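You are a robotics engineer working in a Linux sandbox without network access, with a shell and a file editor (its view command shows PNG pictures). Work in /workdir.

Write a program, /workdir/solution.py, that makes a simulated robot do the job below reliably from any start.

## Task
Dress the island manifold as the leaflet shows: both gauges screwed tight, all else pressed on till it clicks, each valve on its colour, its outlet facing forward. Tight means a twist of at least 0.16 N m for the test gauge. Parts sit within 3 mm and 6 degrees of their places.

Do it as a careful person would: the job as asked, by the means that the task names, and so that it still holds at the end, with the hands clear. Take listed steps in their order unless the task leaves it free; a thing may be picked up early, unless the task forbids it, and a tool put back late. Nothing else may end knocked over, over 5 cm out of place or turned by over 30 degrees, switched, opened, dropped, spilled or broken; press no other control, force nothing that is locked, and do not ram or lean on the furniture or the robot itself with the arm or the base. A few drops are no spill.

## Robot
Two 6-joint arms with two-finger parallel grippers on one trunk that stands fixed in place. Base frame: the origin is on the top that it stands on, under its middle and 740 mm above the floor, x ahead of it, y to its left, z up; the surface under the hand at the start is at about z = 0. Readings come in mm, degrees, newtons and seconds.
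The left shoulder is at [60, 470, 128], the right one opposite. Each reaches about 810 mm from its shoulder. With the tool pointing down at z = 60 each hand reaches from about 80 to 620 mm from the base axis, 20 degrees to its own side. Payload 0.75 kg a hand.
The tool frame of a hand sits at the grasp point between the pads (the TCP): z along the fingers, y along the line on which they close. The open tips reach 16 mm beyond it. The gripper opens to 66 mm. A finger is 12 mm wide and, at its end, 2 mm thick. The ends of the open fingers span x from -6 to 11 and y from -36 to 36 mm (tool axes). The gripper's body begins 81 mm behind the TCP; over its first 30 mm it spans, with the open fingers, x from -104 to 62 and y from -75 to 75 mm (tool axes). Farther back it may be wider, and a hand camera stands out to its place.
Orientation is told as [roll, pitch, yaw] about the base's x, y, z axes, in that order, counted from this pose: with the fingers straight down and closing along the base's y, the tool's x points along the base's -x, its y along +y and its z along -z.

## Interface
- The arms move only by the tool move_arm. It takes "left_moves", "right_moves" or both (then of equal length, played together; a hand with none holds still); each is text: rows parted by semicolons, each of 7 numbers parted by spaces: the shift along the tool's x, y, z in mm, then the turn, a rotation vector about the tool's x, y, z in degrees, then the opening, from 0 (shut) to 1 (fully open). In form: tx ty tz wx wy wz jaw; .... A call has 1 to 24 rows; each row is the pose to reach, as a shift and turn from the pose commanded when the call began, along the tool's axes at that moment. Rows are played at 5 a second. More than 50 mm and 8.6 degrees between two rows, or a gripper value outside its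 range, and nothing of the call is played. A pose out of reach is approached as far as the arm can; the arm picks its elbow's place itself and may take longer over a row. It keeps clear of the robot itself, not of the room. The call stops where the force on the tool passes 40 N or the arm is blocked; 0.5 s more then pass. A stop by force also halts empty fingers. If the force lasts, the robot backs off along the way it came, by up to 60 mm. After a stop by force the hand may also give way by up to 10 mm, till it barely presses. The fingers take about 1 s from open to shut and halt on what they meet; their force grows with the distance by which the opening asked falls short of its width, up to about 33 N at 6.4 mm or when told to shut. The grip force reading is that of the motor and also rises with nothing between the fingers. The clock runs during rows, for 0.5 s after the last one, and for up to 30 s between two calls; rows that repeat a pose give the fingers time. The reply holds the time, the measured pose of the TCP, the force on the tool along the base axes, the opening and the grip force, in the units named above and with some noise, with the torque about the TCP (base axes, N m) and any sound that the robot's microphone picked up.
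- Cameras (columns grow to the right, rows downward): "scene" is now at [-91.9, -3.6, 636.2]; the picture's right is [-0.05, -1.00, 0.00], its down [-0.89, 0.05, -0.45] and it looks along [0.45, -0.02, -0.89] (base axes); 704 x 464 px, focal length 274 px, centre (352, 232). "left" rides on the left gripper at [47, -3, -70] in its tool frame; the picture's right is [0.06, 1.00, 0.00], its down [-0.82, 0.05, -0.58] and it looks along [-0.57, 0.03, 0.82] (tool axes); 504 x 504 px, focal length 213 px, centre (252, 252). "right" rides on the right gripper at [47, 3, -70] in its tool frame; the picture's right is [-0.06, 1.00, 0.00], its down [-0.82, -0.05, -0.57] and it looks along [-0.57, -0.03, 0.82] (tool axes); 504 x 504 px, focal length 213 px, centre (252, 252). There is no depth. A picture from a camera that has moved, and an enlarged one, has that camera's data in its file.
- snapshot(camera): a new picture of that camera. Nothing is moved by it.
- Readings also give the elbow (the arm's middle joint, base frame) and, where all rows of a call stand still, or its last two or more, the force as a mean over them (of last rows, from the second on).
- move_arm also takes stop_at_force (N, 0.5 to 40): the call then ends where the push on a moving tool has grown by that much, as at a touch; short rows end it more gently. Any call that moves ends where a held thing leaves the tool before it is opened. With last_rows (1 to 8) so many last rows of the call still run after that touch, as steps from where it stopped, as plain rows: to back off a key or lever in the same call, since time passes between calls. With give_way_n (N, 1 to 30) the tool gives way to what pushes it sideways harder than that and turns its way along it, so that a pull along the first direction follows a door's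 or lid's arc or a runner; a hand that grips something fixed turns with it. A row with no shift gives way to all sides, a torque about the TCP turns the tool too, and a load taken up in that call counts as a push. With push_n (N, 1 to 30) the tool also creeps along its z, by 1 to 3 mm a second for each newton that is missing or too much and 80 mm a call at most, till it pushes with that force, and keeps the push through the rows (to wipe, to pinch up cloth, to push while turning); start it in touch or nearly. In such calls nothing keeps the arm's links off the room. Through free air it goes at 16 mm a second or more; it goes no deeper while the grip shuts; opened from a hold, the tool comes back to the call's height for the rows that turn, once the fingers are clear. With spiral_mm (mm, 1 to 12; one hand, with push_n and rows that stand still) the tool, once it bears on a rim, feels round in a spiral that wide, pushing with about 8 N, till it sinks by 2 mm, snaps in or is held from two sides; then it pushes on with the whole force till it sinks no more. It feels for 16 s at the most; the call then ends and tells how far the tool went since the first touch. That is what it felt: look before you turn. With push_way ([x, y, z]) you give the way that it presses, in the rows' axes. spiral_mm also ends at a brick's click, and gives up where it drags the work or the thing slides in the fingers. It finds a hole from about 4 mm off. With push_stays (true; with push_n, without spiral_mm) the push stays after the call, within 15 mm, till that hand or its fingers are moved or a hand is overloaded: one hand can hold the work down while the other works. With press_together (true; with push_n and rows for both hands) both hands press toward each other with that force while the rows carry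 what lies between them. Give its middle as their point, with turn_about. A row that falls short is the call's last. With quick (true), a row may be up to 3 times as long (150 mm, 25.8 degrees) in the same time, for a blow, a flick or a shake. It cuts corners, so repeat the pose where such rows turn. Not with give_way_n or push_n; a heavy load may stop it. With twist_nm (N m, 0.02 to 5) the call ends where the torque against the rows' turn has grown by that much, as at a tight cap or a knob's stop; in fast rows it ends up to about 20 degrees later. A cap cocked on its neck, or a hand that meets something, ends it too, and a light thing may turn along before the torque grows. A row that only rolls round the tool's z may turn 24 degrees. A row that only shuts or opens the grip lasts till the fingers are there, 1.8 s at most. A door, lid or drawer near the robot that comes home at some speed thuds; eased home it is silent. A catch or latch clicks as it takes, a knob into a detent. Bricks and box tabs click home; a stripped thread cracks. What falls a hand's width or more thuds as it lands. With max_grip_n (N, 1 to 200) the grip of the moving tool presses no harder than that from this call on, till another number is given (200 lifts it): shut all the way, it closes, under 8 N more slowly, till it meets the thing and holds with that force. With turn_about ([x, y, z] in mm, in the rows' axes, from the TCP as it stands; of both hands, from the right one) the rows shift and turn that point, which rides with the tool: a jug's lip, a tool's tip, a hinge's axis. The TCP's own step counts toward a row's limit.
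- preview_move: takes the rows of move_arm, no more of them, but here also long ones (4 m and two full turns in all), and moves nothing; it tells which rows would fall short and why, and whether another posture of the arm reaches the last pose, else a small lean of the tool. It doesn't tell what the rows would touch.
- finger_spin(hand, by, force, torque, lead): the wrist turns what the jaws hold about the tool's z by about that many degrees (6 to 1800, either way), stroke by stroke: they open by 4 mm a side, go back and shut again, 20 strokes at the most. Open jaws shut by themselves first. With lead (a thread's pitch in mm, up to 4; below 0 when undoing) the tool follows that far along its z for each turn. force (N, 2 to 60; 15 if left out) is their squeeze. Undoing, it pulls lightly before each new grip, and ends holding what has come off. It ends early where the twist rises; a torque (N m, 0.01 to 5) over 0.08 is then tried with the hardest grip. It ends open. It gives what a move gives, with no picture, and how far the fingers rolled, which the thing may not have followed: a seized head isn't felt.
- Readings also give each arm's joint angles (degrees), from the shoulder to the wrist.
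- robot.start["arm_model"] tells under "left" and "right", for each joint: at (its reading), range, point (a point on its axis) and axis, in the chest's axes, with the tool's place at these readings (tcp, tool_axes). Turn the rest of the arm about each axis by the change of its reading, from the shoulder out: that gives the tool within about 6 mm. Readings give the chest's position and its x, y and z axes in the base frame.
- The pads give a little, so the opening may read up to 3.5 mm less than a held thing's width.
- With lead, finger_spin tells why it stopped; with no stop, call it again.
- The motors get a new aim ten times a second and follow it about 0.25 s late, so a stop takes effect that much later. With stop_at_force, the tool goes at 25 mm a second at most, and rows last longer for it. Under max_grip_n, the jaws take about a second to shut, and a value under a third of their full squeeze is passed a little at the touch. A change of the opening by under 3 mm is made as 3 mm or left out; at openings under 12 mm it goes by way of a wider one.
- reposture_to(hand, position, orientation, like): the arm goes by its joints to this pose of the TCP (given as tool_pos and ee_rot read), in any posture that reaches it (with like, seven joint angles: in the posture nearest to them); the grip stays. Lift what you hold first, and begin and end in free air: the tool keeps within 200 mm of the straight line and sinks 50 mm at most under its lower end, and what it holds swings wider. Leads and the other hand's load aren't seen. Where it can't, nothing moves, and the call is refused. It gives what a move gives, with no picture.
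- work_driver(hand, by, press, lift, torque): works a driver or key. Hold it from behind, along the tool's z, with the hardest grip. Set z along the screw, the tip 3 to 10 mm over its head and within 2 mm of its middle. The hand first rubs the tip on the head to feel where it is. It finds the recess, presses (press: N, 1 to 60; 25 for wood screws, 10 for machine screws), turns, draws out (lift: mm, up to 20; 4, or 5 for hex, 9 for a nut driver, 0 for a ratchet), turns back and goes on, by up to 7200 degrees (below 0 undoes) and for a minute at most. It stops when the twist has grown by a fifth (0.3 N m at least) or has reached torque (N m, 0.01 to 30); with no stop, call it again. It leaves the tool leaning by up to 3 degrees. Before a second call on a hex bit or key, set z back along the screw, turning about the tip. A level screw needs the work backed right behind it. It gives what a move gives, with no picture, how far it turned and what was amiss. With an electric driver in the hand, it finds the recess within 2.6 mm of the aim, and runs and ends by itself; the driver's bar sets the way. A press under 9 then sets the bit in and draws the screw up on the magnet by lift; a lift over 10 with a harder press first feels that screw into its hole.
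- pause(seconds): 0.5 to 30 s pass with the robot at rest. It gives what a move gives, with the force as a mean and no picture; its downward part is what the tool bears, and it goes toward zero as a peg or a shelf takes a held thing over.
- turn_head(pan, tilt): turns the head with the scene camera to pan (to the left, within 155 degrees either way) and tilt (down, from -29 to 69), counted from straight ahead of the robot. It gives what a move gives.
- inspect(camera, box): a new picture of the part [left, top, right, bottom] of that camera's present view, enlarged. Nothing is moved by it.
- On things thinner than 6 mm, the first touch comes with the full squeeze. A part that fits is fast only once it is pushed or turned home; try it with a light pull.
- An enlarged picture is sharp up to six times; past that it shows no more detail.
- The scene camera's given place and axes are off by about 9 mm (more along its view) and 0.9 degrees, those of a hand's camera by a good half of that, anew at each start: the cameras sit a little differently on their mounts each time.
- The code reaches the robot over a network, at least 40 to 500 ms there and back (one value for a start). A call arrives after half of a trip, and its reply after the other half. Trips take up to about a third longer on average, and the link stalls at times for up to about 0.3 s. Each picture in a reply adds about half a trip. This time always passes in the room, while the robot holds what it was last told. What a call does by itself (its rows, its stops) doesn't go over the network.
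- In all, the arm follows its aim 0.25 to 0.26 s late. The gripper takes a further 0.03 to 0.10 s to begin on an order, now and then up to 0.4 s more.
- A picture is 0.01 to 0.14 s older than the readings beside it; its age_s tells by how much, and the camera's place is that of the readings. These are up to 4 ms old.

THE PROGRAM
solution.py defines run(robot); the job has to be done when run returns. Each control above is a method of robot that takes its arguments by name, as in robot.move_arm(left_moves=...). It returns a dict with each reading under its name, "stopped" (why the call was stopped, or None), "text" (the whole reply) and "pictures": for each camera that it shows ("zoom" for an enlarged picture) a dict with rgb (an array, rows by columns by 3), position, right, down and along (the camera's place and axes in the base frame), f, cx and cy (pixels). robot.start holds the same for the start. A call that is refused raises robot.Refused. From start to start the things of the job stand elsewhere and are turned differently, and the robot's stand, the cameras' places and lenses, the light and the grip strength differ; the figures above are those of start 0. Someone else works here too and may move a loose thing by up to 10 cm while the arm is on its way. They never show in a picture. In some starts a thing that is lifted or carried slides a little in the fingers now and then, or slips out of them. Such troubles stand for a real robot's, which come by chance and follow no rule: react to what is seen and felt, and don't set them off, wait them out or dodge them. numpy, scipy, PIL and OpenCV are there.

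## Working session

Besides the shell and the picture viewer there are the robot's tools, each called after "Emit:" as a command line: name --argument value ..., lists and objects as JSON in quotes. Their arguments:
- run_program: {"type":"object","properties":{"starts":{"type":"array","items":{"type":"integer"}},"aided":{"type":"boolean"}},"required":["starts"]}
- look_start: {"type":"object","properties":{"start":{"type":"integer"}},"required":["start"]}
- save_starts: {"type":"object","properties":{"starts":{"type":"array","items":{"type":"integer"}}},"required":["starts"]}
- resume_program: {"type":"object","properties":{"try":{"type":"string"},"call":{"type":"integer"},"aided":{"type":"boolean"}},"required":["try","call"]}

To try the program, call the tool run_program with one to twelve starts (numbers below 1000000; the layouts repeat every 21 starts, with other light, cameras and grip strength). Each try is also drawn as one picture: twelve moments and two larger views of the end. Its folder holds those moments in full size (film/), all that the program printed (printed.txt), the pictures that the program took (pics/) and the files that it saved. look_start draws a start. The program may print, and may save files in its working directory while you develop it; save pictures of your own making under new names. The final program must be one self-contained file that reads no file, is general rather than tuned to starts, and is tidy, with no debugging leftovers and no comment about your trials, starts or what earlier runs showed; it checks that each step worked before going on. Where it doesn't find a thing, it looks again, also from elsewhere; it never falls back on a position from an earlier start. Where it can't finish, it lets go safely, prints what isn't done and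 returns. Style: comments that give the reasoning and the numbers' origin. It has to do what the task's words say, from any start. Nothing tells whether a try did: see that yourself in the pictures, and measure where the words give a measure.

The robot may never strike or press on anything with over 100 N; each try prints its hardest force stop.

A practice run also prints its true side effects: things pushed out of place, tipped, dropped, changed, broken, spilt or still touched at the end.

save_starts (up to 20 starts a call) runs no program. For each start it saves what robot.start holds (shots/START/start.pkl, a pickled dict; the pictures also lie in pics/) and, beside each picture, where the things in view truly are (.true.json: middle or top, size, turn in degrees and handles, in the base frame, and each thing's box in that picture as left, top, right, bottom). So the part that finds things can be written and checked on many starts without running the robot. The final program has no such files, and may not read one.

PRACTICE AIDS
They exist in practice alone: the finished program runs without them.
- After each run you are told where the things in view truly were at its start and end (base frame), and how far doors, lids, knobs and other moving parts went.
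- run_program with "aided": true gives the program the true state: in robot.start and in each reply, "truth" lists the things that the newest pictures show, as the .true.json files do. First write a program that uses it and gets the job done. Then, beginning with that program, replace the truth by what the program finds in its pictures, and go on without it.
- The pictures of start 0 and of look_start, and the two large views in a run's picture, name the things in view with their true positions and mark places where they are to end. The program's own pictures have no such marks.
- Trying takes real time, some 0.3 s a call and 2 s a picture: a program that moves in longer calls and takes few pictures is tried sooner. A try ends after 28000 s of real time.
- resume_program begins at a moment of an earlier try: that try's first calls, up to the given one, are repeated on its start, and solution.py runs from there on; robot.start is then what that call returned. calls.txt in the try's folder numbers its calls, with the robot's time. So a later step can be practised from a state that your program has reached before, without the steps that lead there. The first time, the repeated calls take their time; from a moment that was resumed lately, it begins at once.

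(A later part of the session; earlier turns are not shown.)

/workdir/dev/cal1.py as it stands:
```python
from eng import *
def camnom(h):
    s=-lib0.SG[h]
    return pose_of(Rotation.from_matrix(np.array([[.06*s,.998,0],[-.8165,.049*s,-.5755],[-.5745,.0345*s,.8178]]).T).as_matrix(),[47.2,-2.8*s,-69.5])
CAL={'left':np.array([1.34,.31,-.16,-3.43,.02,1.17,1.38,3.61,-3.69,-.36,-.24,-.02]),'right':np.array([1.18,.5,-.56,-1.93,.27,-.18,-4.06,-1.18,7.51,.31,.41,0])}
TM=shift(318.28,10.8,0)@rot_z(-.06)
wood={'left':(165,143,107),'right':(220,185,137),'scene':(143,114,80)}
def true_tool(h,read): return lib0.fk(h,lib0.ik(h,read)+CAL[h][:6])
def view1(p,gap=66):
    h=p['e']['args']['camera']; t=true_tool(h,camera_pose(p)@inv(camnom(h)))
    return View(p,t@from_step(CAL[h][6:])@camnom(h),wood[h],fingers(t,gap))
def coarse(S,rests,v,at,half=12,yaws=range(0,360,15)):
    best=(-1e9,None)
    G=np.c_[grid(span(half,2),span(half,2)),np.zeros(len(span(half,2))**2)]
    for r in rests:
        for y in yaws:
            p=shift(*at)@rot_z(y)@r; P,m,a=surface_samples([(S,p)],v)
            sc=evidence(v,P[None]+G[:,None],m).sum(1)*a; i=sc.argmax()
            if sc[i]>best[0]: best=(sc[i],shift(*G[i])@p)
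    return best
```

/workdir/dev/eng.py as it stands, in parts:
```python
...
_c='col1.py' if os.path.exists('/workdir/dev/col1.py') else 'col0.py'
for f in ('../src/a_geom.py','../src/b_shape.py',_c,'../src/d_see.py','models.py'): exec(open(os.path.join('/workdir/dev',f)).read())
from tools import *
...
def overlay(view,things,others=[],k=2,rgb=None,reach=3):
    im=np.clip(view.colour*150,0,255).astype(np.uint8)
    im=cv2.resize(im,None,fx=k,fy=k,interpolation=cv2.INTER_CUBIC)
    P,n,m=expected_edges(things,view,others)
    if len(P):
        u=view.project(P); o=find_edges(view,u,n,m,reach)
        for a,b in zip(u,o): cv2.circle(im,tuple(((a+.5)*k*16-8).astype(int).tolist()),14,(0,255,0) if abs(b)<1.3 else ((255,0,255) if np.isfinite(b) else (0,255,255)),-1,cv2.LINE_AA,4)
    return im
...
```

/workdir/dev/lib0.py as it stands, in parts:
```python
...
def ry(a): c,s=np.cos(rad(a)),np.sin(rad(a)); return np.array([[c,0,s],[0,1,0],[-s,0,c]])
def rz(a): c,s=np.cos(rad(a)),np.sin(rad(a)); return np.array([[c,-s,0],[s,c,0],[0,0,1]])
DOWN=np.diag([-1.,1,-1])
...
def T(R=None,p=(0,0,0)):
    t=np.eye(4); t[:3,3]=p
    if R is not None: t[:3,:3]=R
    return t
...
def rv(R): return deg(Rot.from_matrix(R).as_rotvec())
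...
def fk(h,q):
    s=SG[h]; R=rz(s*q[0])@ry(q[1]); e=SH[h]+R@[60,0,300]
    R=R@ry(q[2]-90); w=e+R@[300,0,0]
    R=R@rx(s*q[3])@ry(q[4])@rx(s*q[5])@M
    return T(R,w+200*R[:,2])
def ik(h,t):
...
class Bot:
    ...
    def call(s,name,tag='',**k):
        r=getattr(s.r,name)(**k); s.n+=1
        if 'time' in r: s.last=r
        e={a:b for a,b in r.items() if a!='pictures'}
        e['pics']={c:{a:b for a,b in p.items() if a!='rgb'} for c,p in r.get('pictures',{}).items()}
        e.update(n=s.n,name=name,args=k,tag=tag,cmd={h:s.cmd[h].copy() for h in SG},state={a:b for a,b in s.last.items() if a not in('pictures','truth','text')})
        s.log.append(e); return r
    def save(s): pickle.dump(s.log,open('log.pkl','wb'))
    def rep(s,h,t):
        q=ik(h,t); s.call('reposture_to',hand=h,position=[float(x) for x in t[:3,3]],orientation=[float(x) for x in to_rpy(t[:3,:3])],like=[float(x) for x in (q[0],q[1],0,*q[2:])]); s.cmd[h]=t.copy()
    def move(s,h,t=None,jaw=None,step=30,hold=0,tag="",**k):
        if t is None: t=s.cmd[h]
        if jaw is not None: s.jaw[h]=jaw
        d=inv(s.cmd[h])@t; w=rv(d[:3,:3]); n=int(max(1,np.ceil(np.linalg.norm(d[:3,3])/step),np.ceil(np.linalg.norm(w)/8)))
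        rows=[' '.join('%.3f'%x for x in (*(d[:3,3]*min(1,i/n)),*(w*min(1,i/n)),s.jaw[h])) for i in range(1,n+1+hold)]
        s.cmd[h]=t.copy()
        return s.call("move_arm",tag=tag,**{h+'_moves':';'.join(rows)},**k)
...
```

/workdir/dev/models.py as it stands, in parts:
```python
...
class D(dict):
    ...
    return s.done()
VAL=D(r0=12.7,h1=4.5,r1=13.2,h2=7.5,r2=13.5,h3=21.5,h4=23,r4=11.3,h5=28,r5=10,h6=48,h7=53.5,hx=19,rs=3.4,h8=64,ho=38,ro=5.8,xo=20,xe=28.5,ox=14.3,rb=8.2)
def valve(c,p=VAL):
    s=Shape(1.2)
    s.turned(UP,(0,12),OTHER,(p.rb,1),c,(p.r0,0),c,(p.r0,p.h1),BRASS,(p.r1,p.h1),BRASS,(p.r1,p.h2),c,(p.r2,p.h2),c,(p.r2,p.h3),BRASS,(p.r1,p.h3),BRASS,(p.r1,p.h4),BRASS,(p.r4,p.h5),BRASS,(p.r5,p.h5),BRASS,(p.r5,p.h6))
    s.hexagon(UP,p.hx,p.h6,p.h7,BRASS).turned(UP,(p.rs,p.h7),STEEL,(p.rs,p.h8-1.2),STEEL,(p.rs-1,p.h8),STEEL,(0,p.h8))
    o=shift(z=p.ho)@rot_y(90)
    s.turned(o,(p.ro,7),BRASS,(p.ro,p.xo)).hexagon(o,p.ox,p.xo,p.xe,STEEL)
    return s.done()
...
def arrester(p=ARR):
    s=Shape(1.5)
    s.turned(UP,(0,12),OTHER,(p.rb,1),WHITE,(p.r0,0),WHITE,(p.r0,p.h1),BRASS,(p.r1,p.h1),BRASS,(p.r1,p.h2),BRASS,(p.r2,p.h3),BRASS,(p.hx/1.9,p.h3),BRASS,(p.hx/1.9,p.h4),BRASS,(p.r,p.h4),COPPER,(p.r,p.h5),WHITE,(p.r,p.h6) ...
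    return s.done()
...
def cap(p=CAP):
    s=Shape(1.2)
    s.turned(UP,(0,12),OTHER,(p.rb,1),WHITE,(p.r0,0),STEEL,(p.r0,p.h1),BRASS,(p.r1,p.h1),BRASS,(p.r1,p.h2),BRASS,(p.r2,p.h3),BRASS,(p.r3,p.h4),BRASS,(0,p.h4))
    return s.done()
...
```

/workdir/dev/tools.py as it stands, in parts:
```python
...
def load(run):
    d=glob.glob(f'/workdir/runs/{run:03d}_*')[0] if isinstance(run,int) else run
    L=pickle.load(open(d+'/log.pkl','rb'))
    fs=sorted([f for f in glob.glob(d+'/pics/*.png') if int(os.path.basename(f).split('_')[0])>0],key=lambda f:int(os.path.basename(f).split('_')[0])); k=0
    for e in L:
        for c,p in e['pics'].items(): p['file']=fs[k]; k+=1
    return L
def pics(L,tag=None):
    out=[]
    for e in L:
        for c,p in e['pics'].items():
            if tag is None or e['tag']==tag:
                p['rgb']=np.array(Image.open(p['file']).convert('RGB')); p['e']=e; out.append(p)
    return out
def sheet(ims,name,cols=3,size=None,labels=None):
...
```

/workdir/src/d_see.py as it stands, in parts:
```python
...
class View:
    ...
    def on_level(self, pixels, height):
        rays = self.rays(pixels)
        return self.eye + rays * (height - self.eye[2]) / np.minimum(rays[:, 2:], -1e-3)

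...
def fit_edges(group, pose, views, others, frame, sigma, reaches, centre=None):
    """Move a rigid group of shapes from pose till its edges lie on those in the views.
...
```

View /workdir/pics/parts.png

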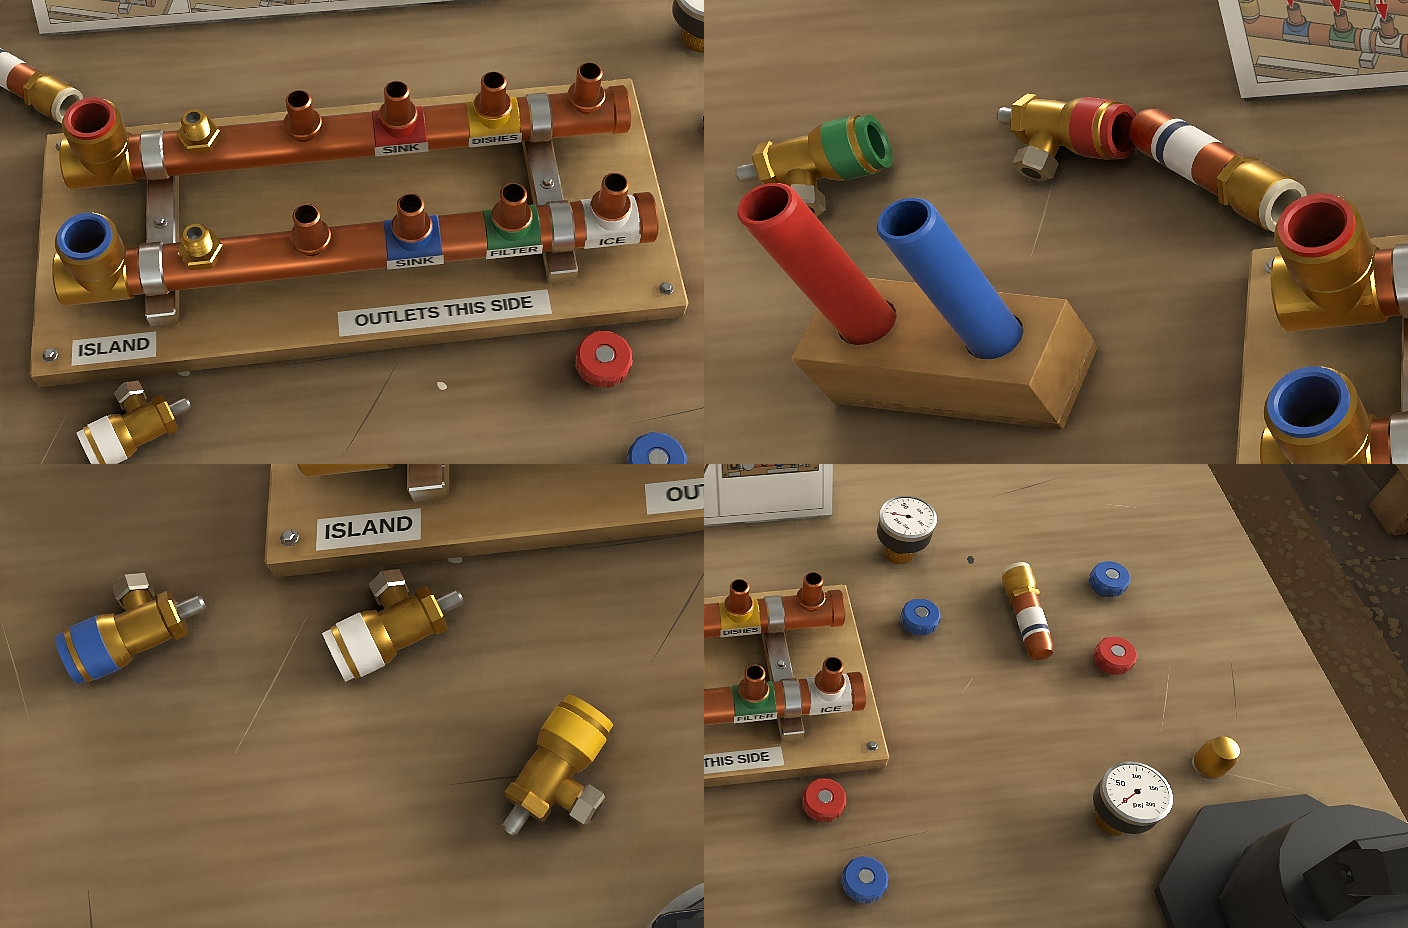

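View /workdir/pics/leaf.png

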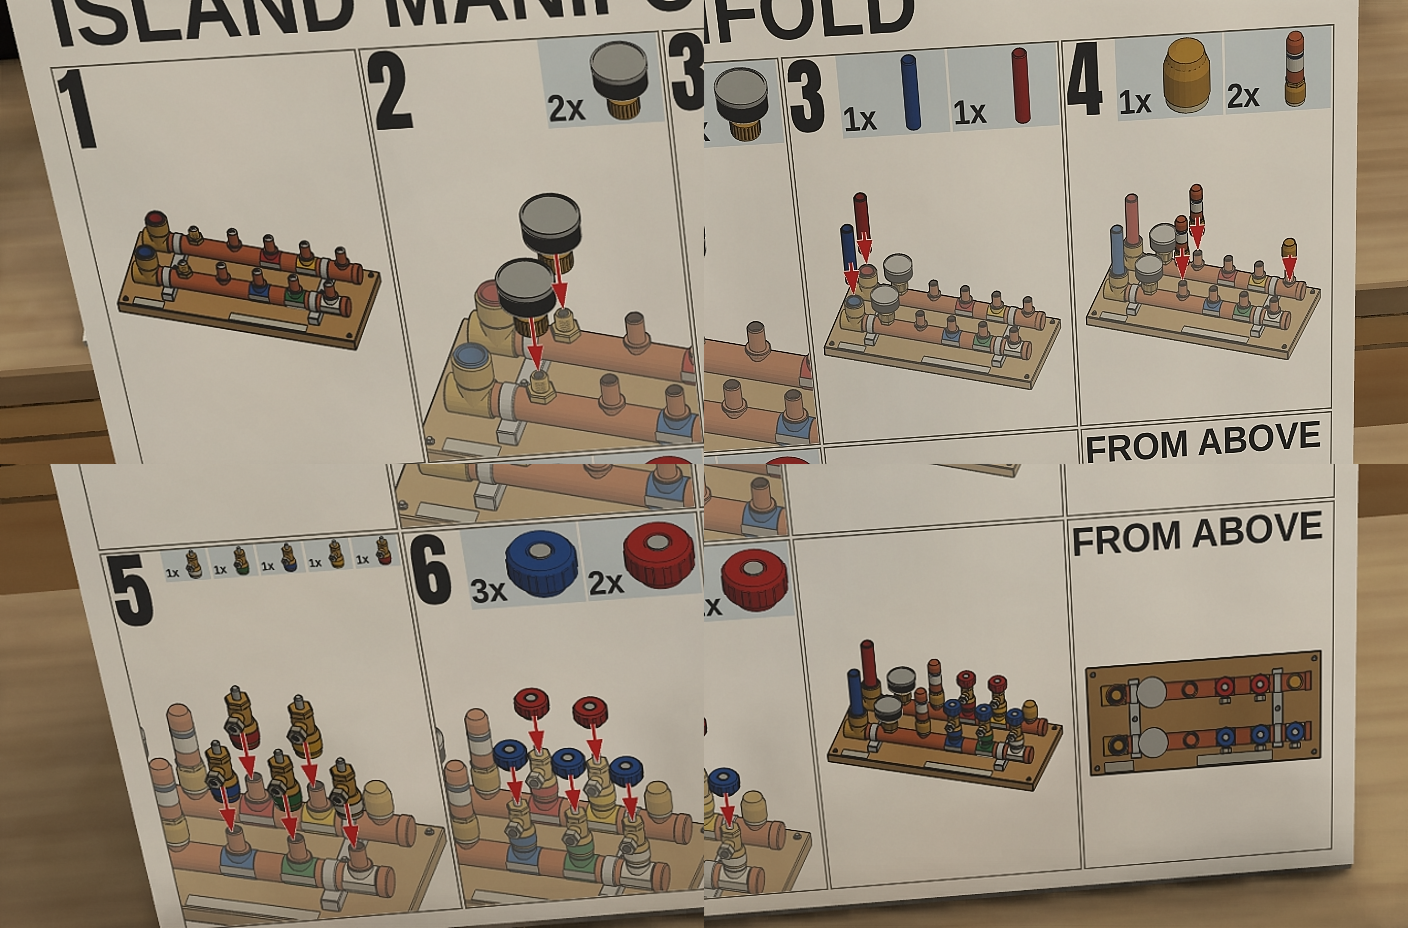

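View /workdir/pics/lay0.png

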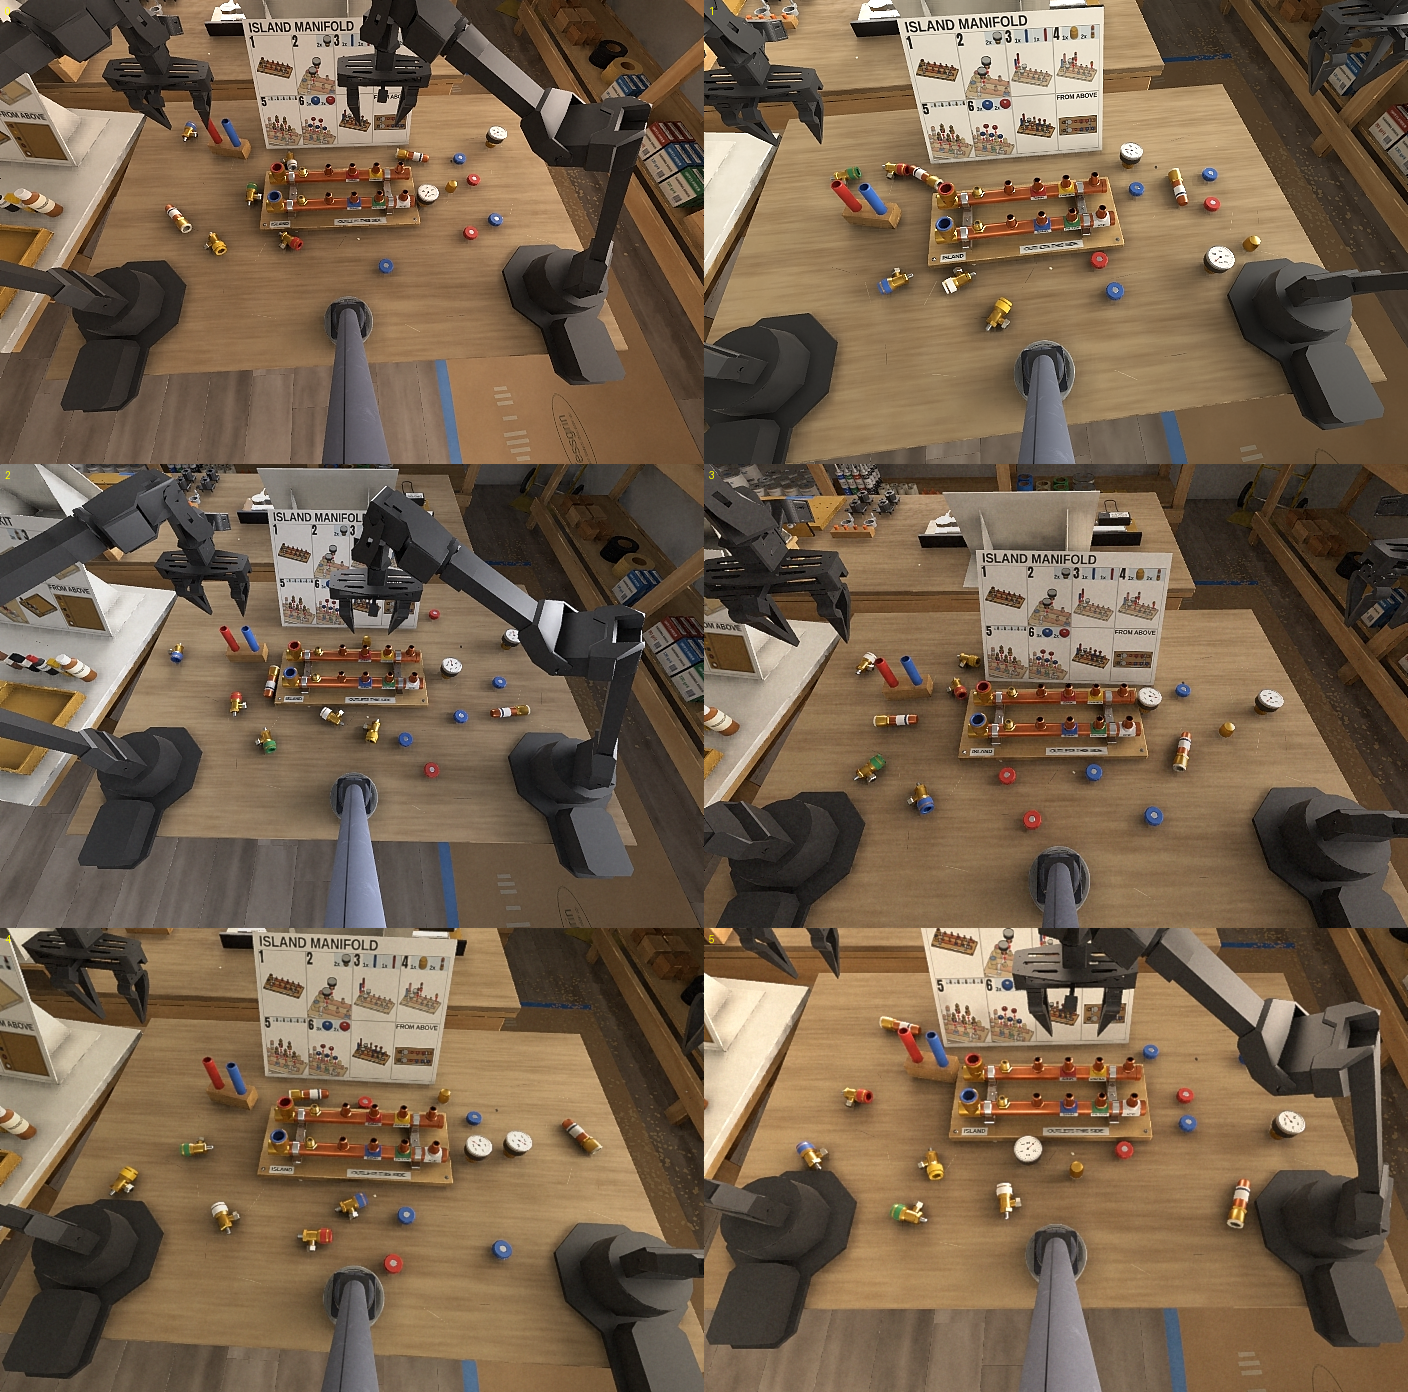

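```bash
cd /workdir/dev; export OMP_NUM_THREADS=1 OPENBLAS_NUM_THREADS=1
python - <<'E'
import re
s=open('models.py').read()
k=1.028
v=dict(r0=12.24,h1=4.31,r1=13.18,h2=6.95,r2=13.5,h3=18.59,h4=19.69,r4=10.91,h5=25.29,r5=9.76,h6=44.40,h7=50.38,hx=19.45,rs=3.68,h8=61.94,ho=34.86,ro=6.03,xo=17.61,xe=26.04,ox=15.07)
s=re.sub(r'VAL=D\(.*\)','VAL=D('+','.join('%s=%.2f'%(a,b*k) for a,b in v.items())+',rb=8.2)',s)
s=re.sub(r'ARR=D\(.*\)','ARR=D(r0=13.06,h1=4.36,r1=13.48,h2=20.46,r2=11.35,h3=27.49,hx=23.1,h4=32.33,r=11.39,h5=48.33,h6=66.8,h7=71.53,h8=74.87,h9=86.13,r9=8.64,h10=93,rb=8.2)',s)
s=re.sub(r'CAP=D\(.*\)','CAP=D(r0=12.8,h1=4.6,r1=13.5,h2=21.6,r2=11.2,h3=28,r3=10.3,h4=31.6,rb=8.2)',s)
s=re.sub(r'GAU=D\(.*\)','GAU=D(rn=14.5,hn=17,rk=10,h1=30.2,r=25.46,h2=46.45,r2=25.5,h3=50,rd=23,hd=47.5,rh=2.3)',s)
s=re.sub(r'WHE=D\(.*\)','WHE=D(rh=8,h1=7.5,r=16.9,h2=16.2,r2=14.8,h3=18.7,rc=5.45,h4=19)',s)
s=s.replace("(0,12),OTHER,(p.rb,1),c,","(0,12),c,(p.rb,1),c,").replace("(0,12),OTHER,(p.rb,1),WHITE","(0,12),WHITE,(p.rb,1),WHITE")
open('models.py','w').write(s)
E
cat > t10.py <<'E'
from cal1 import *
L=load(6)
for p in pics(L,'cap_full')+pics(L,'cap'):
    v=view1(p); S=cap()
    print(v.eye, v.focal)
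ps=pics(L,'cap'); vs=[view1(p) for p in ps]
sc,pose=coarse(S,[UP],vs[0],(195,-415),half=30,yaws=[0]); print(sc,pose[:3,3])
f=fit_edges([(S,UP)],pose,vs,[],pose,(5,5,2,.1,.1,.1),[3,2,1]); print(f.pose[:3,3],f.share)
E
python t10.py; cat ../runs/008_start1/printed.txt | head -30; python - <<'E'
import pickle
L=pickle.load(open('/workdir/runs/008_start1/log.pkl','rb'))
print(L[3]['text']); print(list(L[3].keys()))
E
```

```text
[ 196.32 -427.07  173.53] 212.9
[ 158.06 -354.43  157.06] 212.9
[ 177.32 -300.6   117.56] 212.9
[ 196.21 -426.97  173.54] 670.6
[ 158.06 -354.43  157.06] 670.6
[ 177.32 -300.6   117.46] 670.6
243.1559945597116 [ 201. -445.    0.]
[ 203.38 -449.9    -1.69] 0.1771117166212534
right 5 None [-2.0, -8.7, 31.8]
right 4 None [-4.2, -4.0, 30.4]
right 5 None [-5.1, -10.6, 35.7]
left 4 stopped in row 3 (left hand): the force on the tool passed its limit at 48 N (the readings are from after the stop); the commanded pose is now the measured one [-2.6, 4.7, 1.8]
time: 8.3
left_tool_pos: [368.5, 356.1, 249.7]
left_ee_rot: [0.5, 0.7, -0.1]
left_force: [1.3, 0.0, 0.9]
left_mean force: [2.36, -0.28, 0.66]
left_wrist_torque: [-0.03, 0.06, -0.02]
left_finger_gap: 66.0
left_gripper_force: 0.1
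left_joint angles: [20.4, -5.1, 0.0, 91.8, -0.2, 94.2, 20.2]
left_elbow: [90.1, 458.9, 432.0]
right_tool_pos: [150.0, -31.4, 27.7]
right_ee_rot: [-0.7, 0.1, 0.0]
right_force: [1.1, 0.5, 3.7]
right_mean force: [0.31, 1.33, 3.77]
right_wrist_torque: [-0.25, 0.0, 0.03]
right_finger_gap: 0.0
right_gripper_force: 23.3
right_joint angles: [78.4, 26.4, 0.0, 92.2, 0.0, 62.2, 78.3]
right_elbow: [97.1, -286.9, 369.9]
right joints allow a turn about the tool's z of: [90.0, -250.0]
chest position: [-0.1, -0.0, 127.9]
chest axes: [[1.0, 0.0, 0.0], [0.0, 1.0, 0.0], [0.0, 0.0, 1.0]]
head pan, tilt: [-6.4, 59.1]
['stopped', 'text', 'time', 'left_tool_pos', 'left_ee_rot', 'left_force', 'left_mean force', 'left_wrist_torque', 'left_finger_gap', 'left_gripper_force', 'left_joint angles', 'left_elbow', 'right_tool_pos', 'right_ee_rot', 'right_force', 'right_mean force', 'right_wrist_torque', 'right_finger_gap', 'right_gripper_force', 'right_joint angles', 'right_elbow', "right joints allow a turn about the tool's z of", 'chest position', 'chest axes', 'head pan, tilt', 'pics', 'n', 'name', 'args', 'tag', 'cmd', 'state']
```

```bash
cd /workdir/dev; export OMP_NUM_THREADS=1 OPENBLAS_NUM_THREADS=1
cat > t10.py <<'E'
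from cal1 import *
L=load(6); S=cap()
ps=pics(L,'cap'); vs=[view1(p) for p in ps]
c=vs[0].on_level(np.array([[252.,252]]),15)[0]; print(c)
sc,pose=coarse(S,[UP],vs[0],c[:2],half=30,yaws=[0]); print(sc,pose[:3,3])
f=fit_edges([(S,UP)],pose,vs,[],pose,(5,5,2,.1,.1,.1),[3,2,1]); print(f.pose[:3,3],f.share)
sheet([overlay(v,[(S,f.pose)],k=1) for v in vs],'a')
E
python t10.py
```

```text
[ 189.98 -430.18   15.  ]
360.73763564913355 [ 199.98 -450.18    0.  ]
[ 203.79 -453.23   -1.51] 0.3216216216216216
```

View /workdir/pics/a.png

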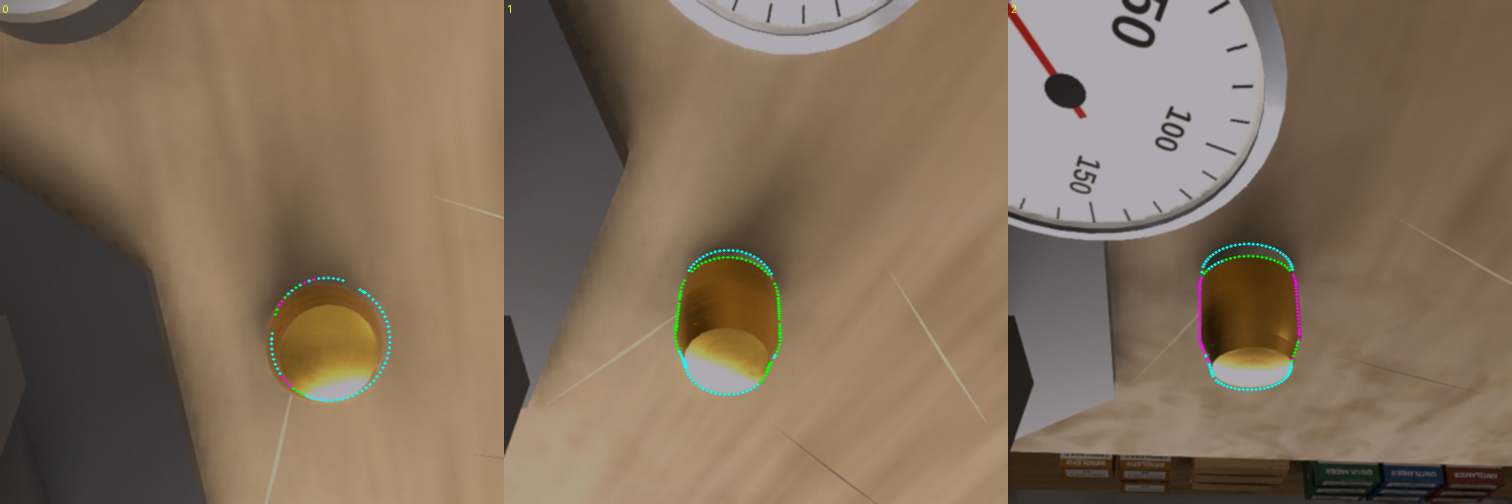

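```bash
cd /workdir/dev; cat > lib1.py <<'E'
CAL={'left':np.array([1.34,.31,-.16,-3.43,.02,1.17]),'right':np.array([1.18,.5,-.56,-1.93,.27,-.18])}
TM=T(rz(-.06),(318.28,10.8,0))
def man(x,y,z): return (TM@[x,y,z,1])[:3]
def readp(h,t): return fk(h,ik(h,t)-CAL[h])
def truep(h,t): return fk(h,ik(h,t)+CAL[h])
def down(p,yaw=0,tilt=0): return T(rz(yaw)@ry(-tilt)@DOWN,p)
def up(t,dz,dx=0,dy=0): t=t.copy(); t[:3,3]+=(dx,dy,dz); return t
class B1(Bot):
    def now(s,h): return truep(h,pose(s.last,h))
    def sync(s,h): s.cmd[h]=pose(s.last,h)
    def far(s,h,t): s.rep(h,readp(h,t)); s.off=getattr(s,'off',{}); s.off[h]=np.zeros(6)
    def go(s,h,t,n=0,**k):
        q=ik(h,t)-CAL[h]
        r=s.move(h,fk(h,q+s.off[h]),**k)
        for i in range(n):
            e=q-ik(h,pose(s.last,h)); s.off[h]=s.off[h]+e
            B=np.array([.5,-1.6,-1.4,.6,1,1])
            s.move(h,fk(h,q+s.off[h]+B),hold=1); r=s.move(h,fk(h,q+s.off[h]),hold=1)
        if r['stopped']: s.sync(h)
        return r
    def say(s,h,tag,ref=None):
        r=s.last; t=s.now(h)
        x=[l for l in r['text'].split('\n') if not l.startswith(('left','right','chest','head','time'))]
        print(s.n,tag,'t%.0f'%r['time'],np.round(t[:3,3]-(0 if ref is None else ref[:3,3]),1),np.round(rv(t[:3,:3]@(DOWN if ref is None else ref[:3,:3]).T),1),'F',r[h+'_force'],'gap',r[h+'_finger_gap'],r[h+'_gripper_force'],x)
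    def snap(s,h,tag): s.call('snapshot',camera=h,tag=tag)
    def zoom(s,p,tag,half=40):
        c=s.r.start['pictures']['scene']; v=(np.asarray(p)-c['position'])@np.array([c['right'],c['down'],c['along']]).T
        u,w=c['cx']+c['f']*v[0]/v[2],c['cy']+c['f']*v[1]/v[2]
        s.call('inspect',camera='scene',box=[int(u-1.5*half),int(w-half),int(u+1.5*half),int(w+half)],tag=tag)
    def pick(s,h,t,tag,lift=80,open_=.8,**k):
        s.far(h,up(t,100)); s.go(h,up(t,40),jaw=open_,n=2); s.snap(h,tag+'_pre'); s.go(h,t,step=15,hold=1); s.say(h,tag+' at',t)
        s.move(h,jaw=0,hold=2,**k); s.say(h,tag+' shut',t); s.go(h,up(t,lift),step=15); s.say(h,tag+' up',t); s.snap(h,tag+'_held')
E
cat > e5.py <<'E'
def run(robot):
    b=B1(robot)
    try:
        h='right'; b.pick(h,down((203,-452,22),90),'cap')
        t=down(man(42,-155,87.4+22),70); b.far(h,up(t,110)); b.go(h,up(t,8),n=2); b.say(h,'over',t); b.snap(h,'cap_over'); b.zoom(t[:3,3],'cap_over')
        for k in range(9):
            r=b.go(h,up(t,4-4*k),hold=1); b.say(h,'down',t)
            if r[h+'_force'][2]>30 or r['stopped']: break
        b.snap(h,'cap_in'); b.zoom(t[:3,3],'cap_in')
        b.move(h,jaw=.7,hold=2); b.say(h,'open',t); b.go(h,up(t,70)); b.snap(h,'cap_done'); b.zoom(t[:3,3],'cap_done')
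        b.pick(h,down((163,-358,40),60),'gauge',open_=1)
        t=down((170,-20,40),80); b.far(h,up(t,100)); b.go(h,up(t,15),n=1); b.go(h,up(t,-2),step=4); b.say(h,'set',t); b.move(h,jaw=1,hold=3); b.go(h,up(t,100)); b.far(h,down((300,-300,250)))
        h='left'; b.pick(h,down((170,-20,40),-70),'gauge2',open_=1)
        t=down(man(-42,90,78.8+40),-50); b.far(h,up(t,90)); b.go(h,up(t,8),n=2); b.say(h,'over',t); b.snap(h,'g_over'); b.zoom(t[:3,3],'g_over')
        for k in range(6):
            r=b.go(h,up(t,4-3*k),hold=1); b.say(h,'down',t)
            if r[h+'_force'][2]>12 or r['stopped']: break
        b.snap(h,'g_in'); b.zoom(t[:3,3],'g_in')
        for k in range(3):
            r=b.call('finger_spin',hand=h,by=720,force=20,torque=.25,lead=1.5); b.say(h,'spin',t); b.snap(h,'g_spin'); b.zoom(t[:3,3],'g_spin')
        b.sync(h); b.jaw[h]=1; b.move(h,up(b.cmd[h],100))
        b.pick(h,down((362,308,100),-20),'pipe',lift=130)
        t=down(man(-42,150,89.6+94),-50); b.far(h,up(t,50)); b.go(h,up(t,8),n=2); b.say(h,'over',t); b.snap(h,'p_over'); b.zoom(t[:3,3]-(0,0,60),'p_over')
        for k in range(12):
            r=b.go(h,up(t,4-4*k),hold=1); b.say(h,'down',t)
            if r[h+'_force'][2]>30 or r['stopped']: break
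        b.snap(h,'p_in'); b.zoom(t[:3,3]-(0,0,60),'p_in')
        b.move(h,jaw=.7,hold=2); b.say(h,'open',t); b.go(h,up(t,70)); b.snap(h,'p_done'); b.zoom(t[:3,3]-(0,0,60),'p_done')
    finally: b.save()
E
cat lib0.py lib1.py e5.py > ../solution.py; python - <<'E'
exec(open('/workdir/solution.py').read())
for h,t in (('right',down((203,-452,22),90)),('right',down((203,-452,122),90)),('right',down(man(42,-155,219),70)),('right',down((170,-20,140),80)),('left',down((170,-20,140),-70)),('left',down(man(-42,90,210),-50)),('left',down(man(-42,150,234),-50))): print(ik(h,t))
E
```

```text
[  7.17432424 -26.03657806 158.33325703   0.          47.70332103
 -82.82567576]
[  7.17432424 -39.90842308 144.31000671   0.          75.59841637
 -82.82567576]
[ 47.34576637  16.69598813  69.31207562   0.          93.99193625
 -22.65423363]
[76.26373169 21.68055749 76.87133112  0.         81.44811138 -3.73626831]
[77.3474435  30.18108484 63.09958637 -0.         86.71932879  7.3474435 ]
[59.62405781 13.40655413 75.81291147 -0.         90.7805344   9.62405781]
[55.00451806  3.37507178 84.70465166 -0.         91.92027656  5.00451806]
```

Emit:
run_program --starts '[1]'

```text
start 1: the program ran to its end; ended at 146 s after 126 calls; force stops 0; side effects: none; picture: runs/009_start1/film.png
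truly, at the start (base frame, mm): red banded valve middle [492.0, 306.0, 12.0], turned 138.0 degrees; red handwheel middle [308.0, -407.0, 10.0], turned 106.0 degrees; yellow banded valve middle [109.0, 72.0, 12.0], turned -152.0 degrees; red handwheel middle [202.0, -132.0, 10.0], turned -115.0 degrees; blue banded valve middle [211.0, 272.0, 12.0], turned -1.0 degrees; blue handwheel middle [390.0, -431.0, 10.0], turned 19.0 degrees; green banded valve middle [484.0, 417.0, 12.0], turned 165.0 degrees; blue handwheel middle [133.0, -150.0, 10.0], turned 148.0 degrees; white banded valve middle [198.0, 149.0, 12.0], turned 0.0 degrees; blue handwheel middle [369.0, -250.0, 10.0], turned -172.0 degrees; test gauge middle [163.0, -358.0, 25.0], turned -107.0 degrees; water hammer arrester middle [465.0, 231.0, 12.0], turned -36.0 degrees; red supply pipe middle [376.0, 363.0, 61.0], turned -104.0 degrees; test gauge middle [454.0, -252.0, 25.0], turned -157.0 degrees; water hammer arrester middle [361.0, -346.0, 13.0], turned 178.0 degrees; blue supply pipe middle [362.0, 308.0, 61.0], turned -104.0 degrees
truly, at the end (base frame, mm): red banded valve middle [492.0, 306.0, 12.0], turned 138.0 degrees; red handwheel middle [308.0, -407.0, 10.0], turned 106.0 degrees; yellow banded valve middle [109.0, 72.0, 12.0], turned -152.0 degrees; red handwheel middle [202.0, -132.0, 10.0], turned -115.0 degrees; blue banded valve middle [211.0, 272.0, 12.0], turned -1.0 degrees; blue handwheel middle [390.0, -431.0, 10.0], turned 19.0 degrees; green banded valve middle [484.0, 417.0, 12.0], turned 165.0 degrees; blue handwheel middle [133.0, -150.0, 10.0], turned 148.0 degrees; white banded valve middle [198.0, 149.0, 12.0], turned 0.0 degrees; blue handwheel middle [369.0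, -250.0, 10.0], turned -172.0 degrees; test gauge middle [215.0, -347.0, 25.0], turned -108.0 degrees; water hammer arrester middle [465.0, 231.0, 12.0], turned -36.0 degrees; red supply pipe middle [375.0, 364.0, 61.0], turned -107.0 degrees; test gauge middle [454.0, -252.0, 25.0], turned -157.0 degrees; water hammer arrester middle [361.0, -346.0, 13.0], turned 178.0 degrees; blue supply pipe middle [278.0, 160.0, 122.0], turned -133.0 degrees
] [-0.1 -0.4 -0. ] F [0.5, -0.2, 4.2] gap 0.0 24.5 []
72 down t88 [0.3 0.  4.4] [-0.1 -0.4  0. ] F [0.1, -1.0, 4.5] gap 0.0 24.0 []
73 down t89 [-0.   0.6  1.1] [-0.1 -0.3  0. ] F [0.9, -0.6, 4.2] gap 0.0 24.8 []
74 down t90 [-0.1  0.2 -2.6] [-0.  -0.4 -0. ] F [1.1, -0.4, 4.4] gap 0.0 24.2 []
75 down t91 [ 0.2  0.1 -6.2] [-0.  -0.4 -0.1] F [1.3, -1.8, 4.1] gap 0.0 25.2 []
76 down t92 [ 0.2  0.1 -8. ] [-0.1 -0.4 -0.1] F [0.6, -1.7, 4.9] gap 0.0 24.4 []
77 down t94 [  0.2   0.1 -11.6] [-0.1 -0.4 -0.1] F [1.1, -0.5, 4.1] gap 0.0 24.5 []
80 spin t97 [  0.    0.6 -12.2] [-0.  -0.3 -0.1] F [0.5, -1.0, 3.6] gap 0.0 24.3 ['fingers rolled: 0.0', 'strokes: 0', 'stopped: the jaws are shut, and hold nothing']
83 spin t100 [ -0.2   0.7 -12.4] [ 0.  -0.3 -0.1] F [-0.5, -0.2, 2.3] gap 0.0 24.9 ['fingers rolled: 0.0', 'strokes: 0', 'stopped: the jaws are shut, and hold nothing']
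86 spin t103 [ -0.3   0.9 -12.9] [ 0.1 -0.2 -0.1] F [0.2, 1.2, 3.3] gap 0.0 24.5 ['fingers rolled: 0.0', 'strokes: 0', 'stopped: the jaws are shut, and hold nothing']
97 pipe at t114 [ 0.1  1.4 -0.8] [ 0.  -0.3 -0.1] F [0.9, 0.4, 4.5] gap 52.5 0.0 []
98 pipe shut t116 [-0.1  1.4 -2.7] [ 0.   0.1 -0.1] F [2.6, -0.5, 4.7] gap 20.5 32.7 []
99 pipe up t119 [  0.9   1.2 117.1] [ 0.7  1.2 -0.2] F [1.0, -0.7, -4.1] gap 20.5 33.0 []
106 over t126 [0.8 0.4 8.1] [-0.1 -0.1 -0.3] F [0.5, -0.6, 5.5] gap 20.5 32.7 []
109 down t128 [0.9 0.1 4. ] [-0.1 -0.1 -0.4] F [0.2, -0.8, 5.6] gap 20.5 33.6 []
110 down t129 [0.9 0.3 0.4] [-0.1 -0.1 -0.4] F [-0.1, 0.1, 3.9] gap 20.5 32.4 []
111 down t130 [ 1.2  0.9 -3.4] [ 0.1 -0.2  0. ] F [0.5, -0.1, 4.0] gap 20.5 32.8 []
112 down t132 [ 0.9  0.4 -7.5] [ 0.1 -0.2 -0.1] F [0.7, -1.0, 4.6] gap 20.5 33.4 []
113 down t133 [  0.8   0.9 -12.1] [ 0.1 -0.3 -0.1] F [0.4, -2.0, 4.1] gap 20.5 32.9 []
114 down t134 [  0.8   0.2 -15.9] [ 0.1 -0.3 -0.1] F [-0.1, -0.2, 3.5] gap 20.5 33.2 []
115 down t135 [  0.8   0.5 -19.7] [ 0.  -0.3 -0. ] F [0.3, -0.6, 3.8] gap 20.5 32.6 []
116 down t136 [  0.7   0.6 -24.2] [ 0.1 -0.2 -0.1] F [0.2, -0.8, 6.4] gap 20.5 33.8 []
117 down t137 [  1.   -0.3 -24.4] [-0.1 -0.4 -0.1] F [2.3, -2.9, 14.4] gap 20.5 32.8 []
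118 down t138 [  1.7  -0.7 -24.7] [-0.7 -0.8 -0.4] F [1.9, -2.7, 18.5] gap 20.5 32.8 []
119 down t140 [  2.   -1.  -24.8] [-1.  -1.  -0.4] F [-0.2, -0.9, 23.3] gap 20.5 33.3 []
120 down t141 [  2.  -1. -25.] [-1.3 -1.2 -0.5] F [-1.3, 3.0, 31.4] gap 20.5 33.1 []
123 open t143 [  1.    0.6 -40.5] [ 0.2 -0.2 -0.3] F [0.3, 0.2, 3.1] gap 46.5 0.0 []
```

```bash
cd /workdir/dev; head -c 5500 ../runs/009_start1/printed.txt; python - <<'E'
from tools import *
L=load(9); P=pics(L)
P=[p for p in P if not p['e']['tag'].startswith('g_')]
sheet([p['rgb'] for p in P],'a',cols=5,size=330,labels=[p['e']['tag'] for p in P])
E
```

```text
8 cap at t9 [-0.3  0.2 70.2] [ 0.2 -0.5 -0.4] F [2.3, -0.9, 3.2] gap 53.0 0.1 []
9 cap shut t11 [-0.7  0.8 70.3] [ 0.1 -0.6 -0.4] F [4.1, 0.4, 2.4] gap 0.0 25.0 []
10 cap up t12 [ 24.    4.8 129.3] [ 0.4 -0.3 -0.1] F [-3.6, -1.3, -5.2] gap 0.0 25.7 []
17 over t21 [-0.1  0.2  7.6] [-0.   0.2 -0.2] F [0.4, -0.5, 4.2] gap 0.0 26.3 []
20 down t23 [ 0.2 -0.1  4.2] [-0.   0.2 -0.2] F [1.3, 0.7, 4.3] gap 0.0 26.0 []
21 down t24 [0.3 0.3 0.1] [-0.   0.2 -0.2] F [1.2, 0.7, 4.2] gap 0.0 25.1 []
22 down t25 [ 0.3 -0.3 -4.8] [-0.   0.2 -0.2] F [0.7, 1.8, 3.7] gap 0.0 25.9 []
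23 down t26 [ 0.2 -0.6 -5.3] [ 0.1  0.2 -0.2] F [3.5, 3.8, 13.3] gap 0.0 25.8 []
24 down t28 [ 0.1 -0.7 -5.3] [ 0.3 -0.1 -0.1] F [-0.1, 2.1, 17.3] gap 0.0 25.6 []
25 down t29 [ 0.1 -0.8 -5.3] [ 0.5 -0.3 -0.1] F [-1.7, -1.9, 22.0] gap 0.0 25.8 []
26 down t30 [-0.  -0.8 -5.4] [ 0.8 -0.5 -0.1] F [-3.0, -3.4, 27.7] gap 0.0 25.9 []
27 down t31 [-0.  -0.8 -5.3] [ 0.7 -0.6 -0.1] F [-4.6, -5.8, 33.9] gap 0.0 26.0 []
30 open t34 [21.1 -9.5 -4.5] [ 2.  -2.9 -1.6] F [4.7, -4.8, 22.6] gap 45.0 0.0 []
41 gauge at t46 [ 0.1 -0.   0. ] [-0.2  0.  -0.6] F [0.5, 0.1, 5.7] gap 66.0 0.1 []
42 gauge shut t48 [-0.2 -0.6 -0.9] [-0.3  0.3  0.1] F [1.0, 2.3, 1.0] gap 0.0 22.5 []
43 gauge up t50 [-1.6 -1.4 74.1] [-0.8  0.8 -0.3] F [1.0, 0.3, -5.7] gap 0.0 23.0 []
49 set t59 [-0.6  1.4 -1.9] [-0.1  0.4 -0.3] F [-0.5, 0.5, 4.3] gap 0.0 22.5 []
60 gauge2 at t74 [ 0.3 -1.7  2.9] [-0.7 -0.2  0.2] F [1.2, -1.2, 4.4] gap 66.0 0.0 []
61 gauge2 shut t76 [ 0.2 -1.2  0.9] [-0.4  0.   0.1] F [-2.0, 6.1, 1.1] gap 0.0 24.6 []
62 gauge2 up t78 [ 0.5  1.6 64. ] [1.6 0.5 0.3] F [0.3, -2.1, -6.1] gap 0.0 24.9 []
69 over t86 [ 0.4 -0.3  8.2] [-0.1 -0.4 -0. ] F [0.5, -0.2, 4.2] gap 0.0 24.5 []
72 down t88 [0.3 0.  4.4] [-0.1 -0.4  0. ] F [0.1, -1.0, 4.5] gap 0.0 24.0 []
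73 down t89 [-0.   0.6  1.1] [-0.1 -0.3  0. ] F [0.9, -0.6, 4.2] gap 0.0 24.8 []
74 down t90 [-0.1  0.2 -2.6] [-0.  -0.4 -0. ] F [1.1, -0.4, 4.4] gap 0.0 24.2 []
75 down t91 [ 0.2  0.1 -6.2] [-0.  -0.4 -0.1] F [1.3, -1.8, 4.1] gap 0.0 25.2 []
76 down t92 [ 0.2  0.1 -8. ] [-0.1 -0.4 -0.1] F [0.6, -1.7, 4.9] gap 0.0 24.4 []
77 down t94 [  0.2   0.1 -11.6] [-0.1 -0.4 -0.1] F [1.1, -0.5, 4.1] gap 0.0 24.5 []
80 spin t97 [  0.    0.6 -12.2] [-0.  -0.3 -0.1] F [0.5, -1.0, 3.6] gap 0.0 24.3 ['fingers rolled: 0.0', 'strokes: 0', 'stopped: the jaws are shut, and hold nothing']
83 spin t100 [ -0.2   0.7 -12.4] [ 0.  -0.3 -0.1] F [-0.5, -0.2, 2.3] gap 0.0 24.9 ['fingers rolled: 0.0', 'strokes: 0', 'stopped: the jaws are shut, and hold nothing']
86 spin t103 [ -0.3   0.9 -12.9] [ 0.1 -0.2 -0.1] F [0.2, 1.2, 3.3] gap 0.0 24.5 ['fingers rolled: 0.0', 'strokes: 0', 'stopped: the jaws are shut, and hold nothing']
97 pipe at t114 [ 0.1  1.4 -0.8] [ 0.  -0.3 -0.1] F [0.9, 0.4, 4.5] gap 52.5 0.0 []
98 pipe shut t116 [-0.1  1.4 -2.7] [ 0.   0.1 -0.1] F [2.6, -0.5, 4.7] gap 20.5 32.7 []
99 pipe up t119 [  0.9   1.2 117.1] [ 0.7  1.2 -0.2] F [1.0, -0.7, -4.1] gap 20.5 33.0 []
106 over t126 [0.8 0.4 8.1] [-0.1 -0.1 -0.3] F [0.5, -0.6, 5.5] gap 20.5 32.7 []
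109 down t128 [0.9 0.1 4. ] [-0.1 -0.1 -0.4] F [0.2, -0.8, 5.6] gap 20.5 33.6 []
110 down t129 [0.9 0.3 0.4] [-0.1 -0.1 -0.4] F [-0.1, 0.1, 3.9] gap 20.5 32.4 []
111 down t130 [ 1.2  0.9 -3.4] [ 0.1 -0.2  0. ] F [0.5, -0.1, 4.0] gap 20.5 32.8 []
112 down t132 [ 0.9  0.4 -7.5] [ 0.1 -0.2 -0.1] F [0.7, -1.0, 4.6] gap 20.5 33.4 []
113 down t133 [  0.8   0.9 -12.1] [ 0.1 -0.3 -0.1] F [0.4, -2.0, 4.1] gap 20.5 32.9 []
114 down t134 [  0.8   0.2 -15.9] [ 0.1 -0.3 -0.1] F [-0.1, -0.2, 3.5] gap 20.5 33.2 []
115 down t135 [  0.8   0.5 -19.7] [ 0.  -0.3 -0. ] F [0.3, -0.6, 3.8] gap 20.5 32.6 []
116 down t136 [  0.7   0.6 -24.2] [ 0.1 -0.2 -0.1] F [0.2, -0.8, 6.4] gap 20.5 33.8 []
117 down t137 [  1.   -0.3 -24.4] [-0.1 -0.4 -0.1] F [2.3, -2.9, 14.4] gap 20.5 32.8 []
118 down t138 [  1.7  -0.7 -24.7] [-0.7 -0.8 -0.4] F [1.9, -2.7, 18.5] gap 20.5 32.8 []
119 down t140 [  2.   -1.  -24.8] [-1.  -1.  -0.4] F [-0.2, -0.9, 23.3] gap 20.5 33.3 []
120 down t141 [  2.  -1. -25.] [-1.3 -1.2 -0.5] F [-1.3, 3.0, 31.4] gap 20.5 33.1 []
123 open t143 [  1.    0.6 -40.5] [ 0.2 -0.2 -0.3] F [0.3, 0.2, 3.1] gap 46.5 0.0 []
```

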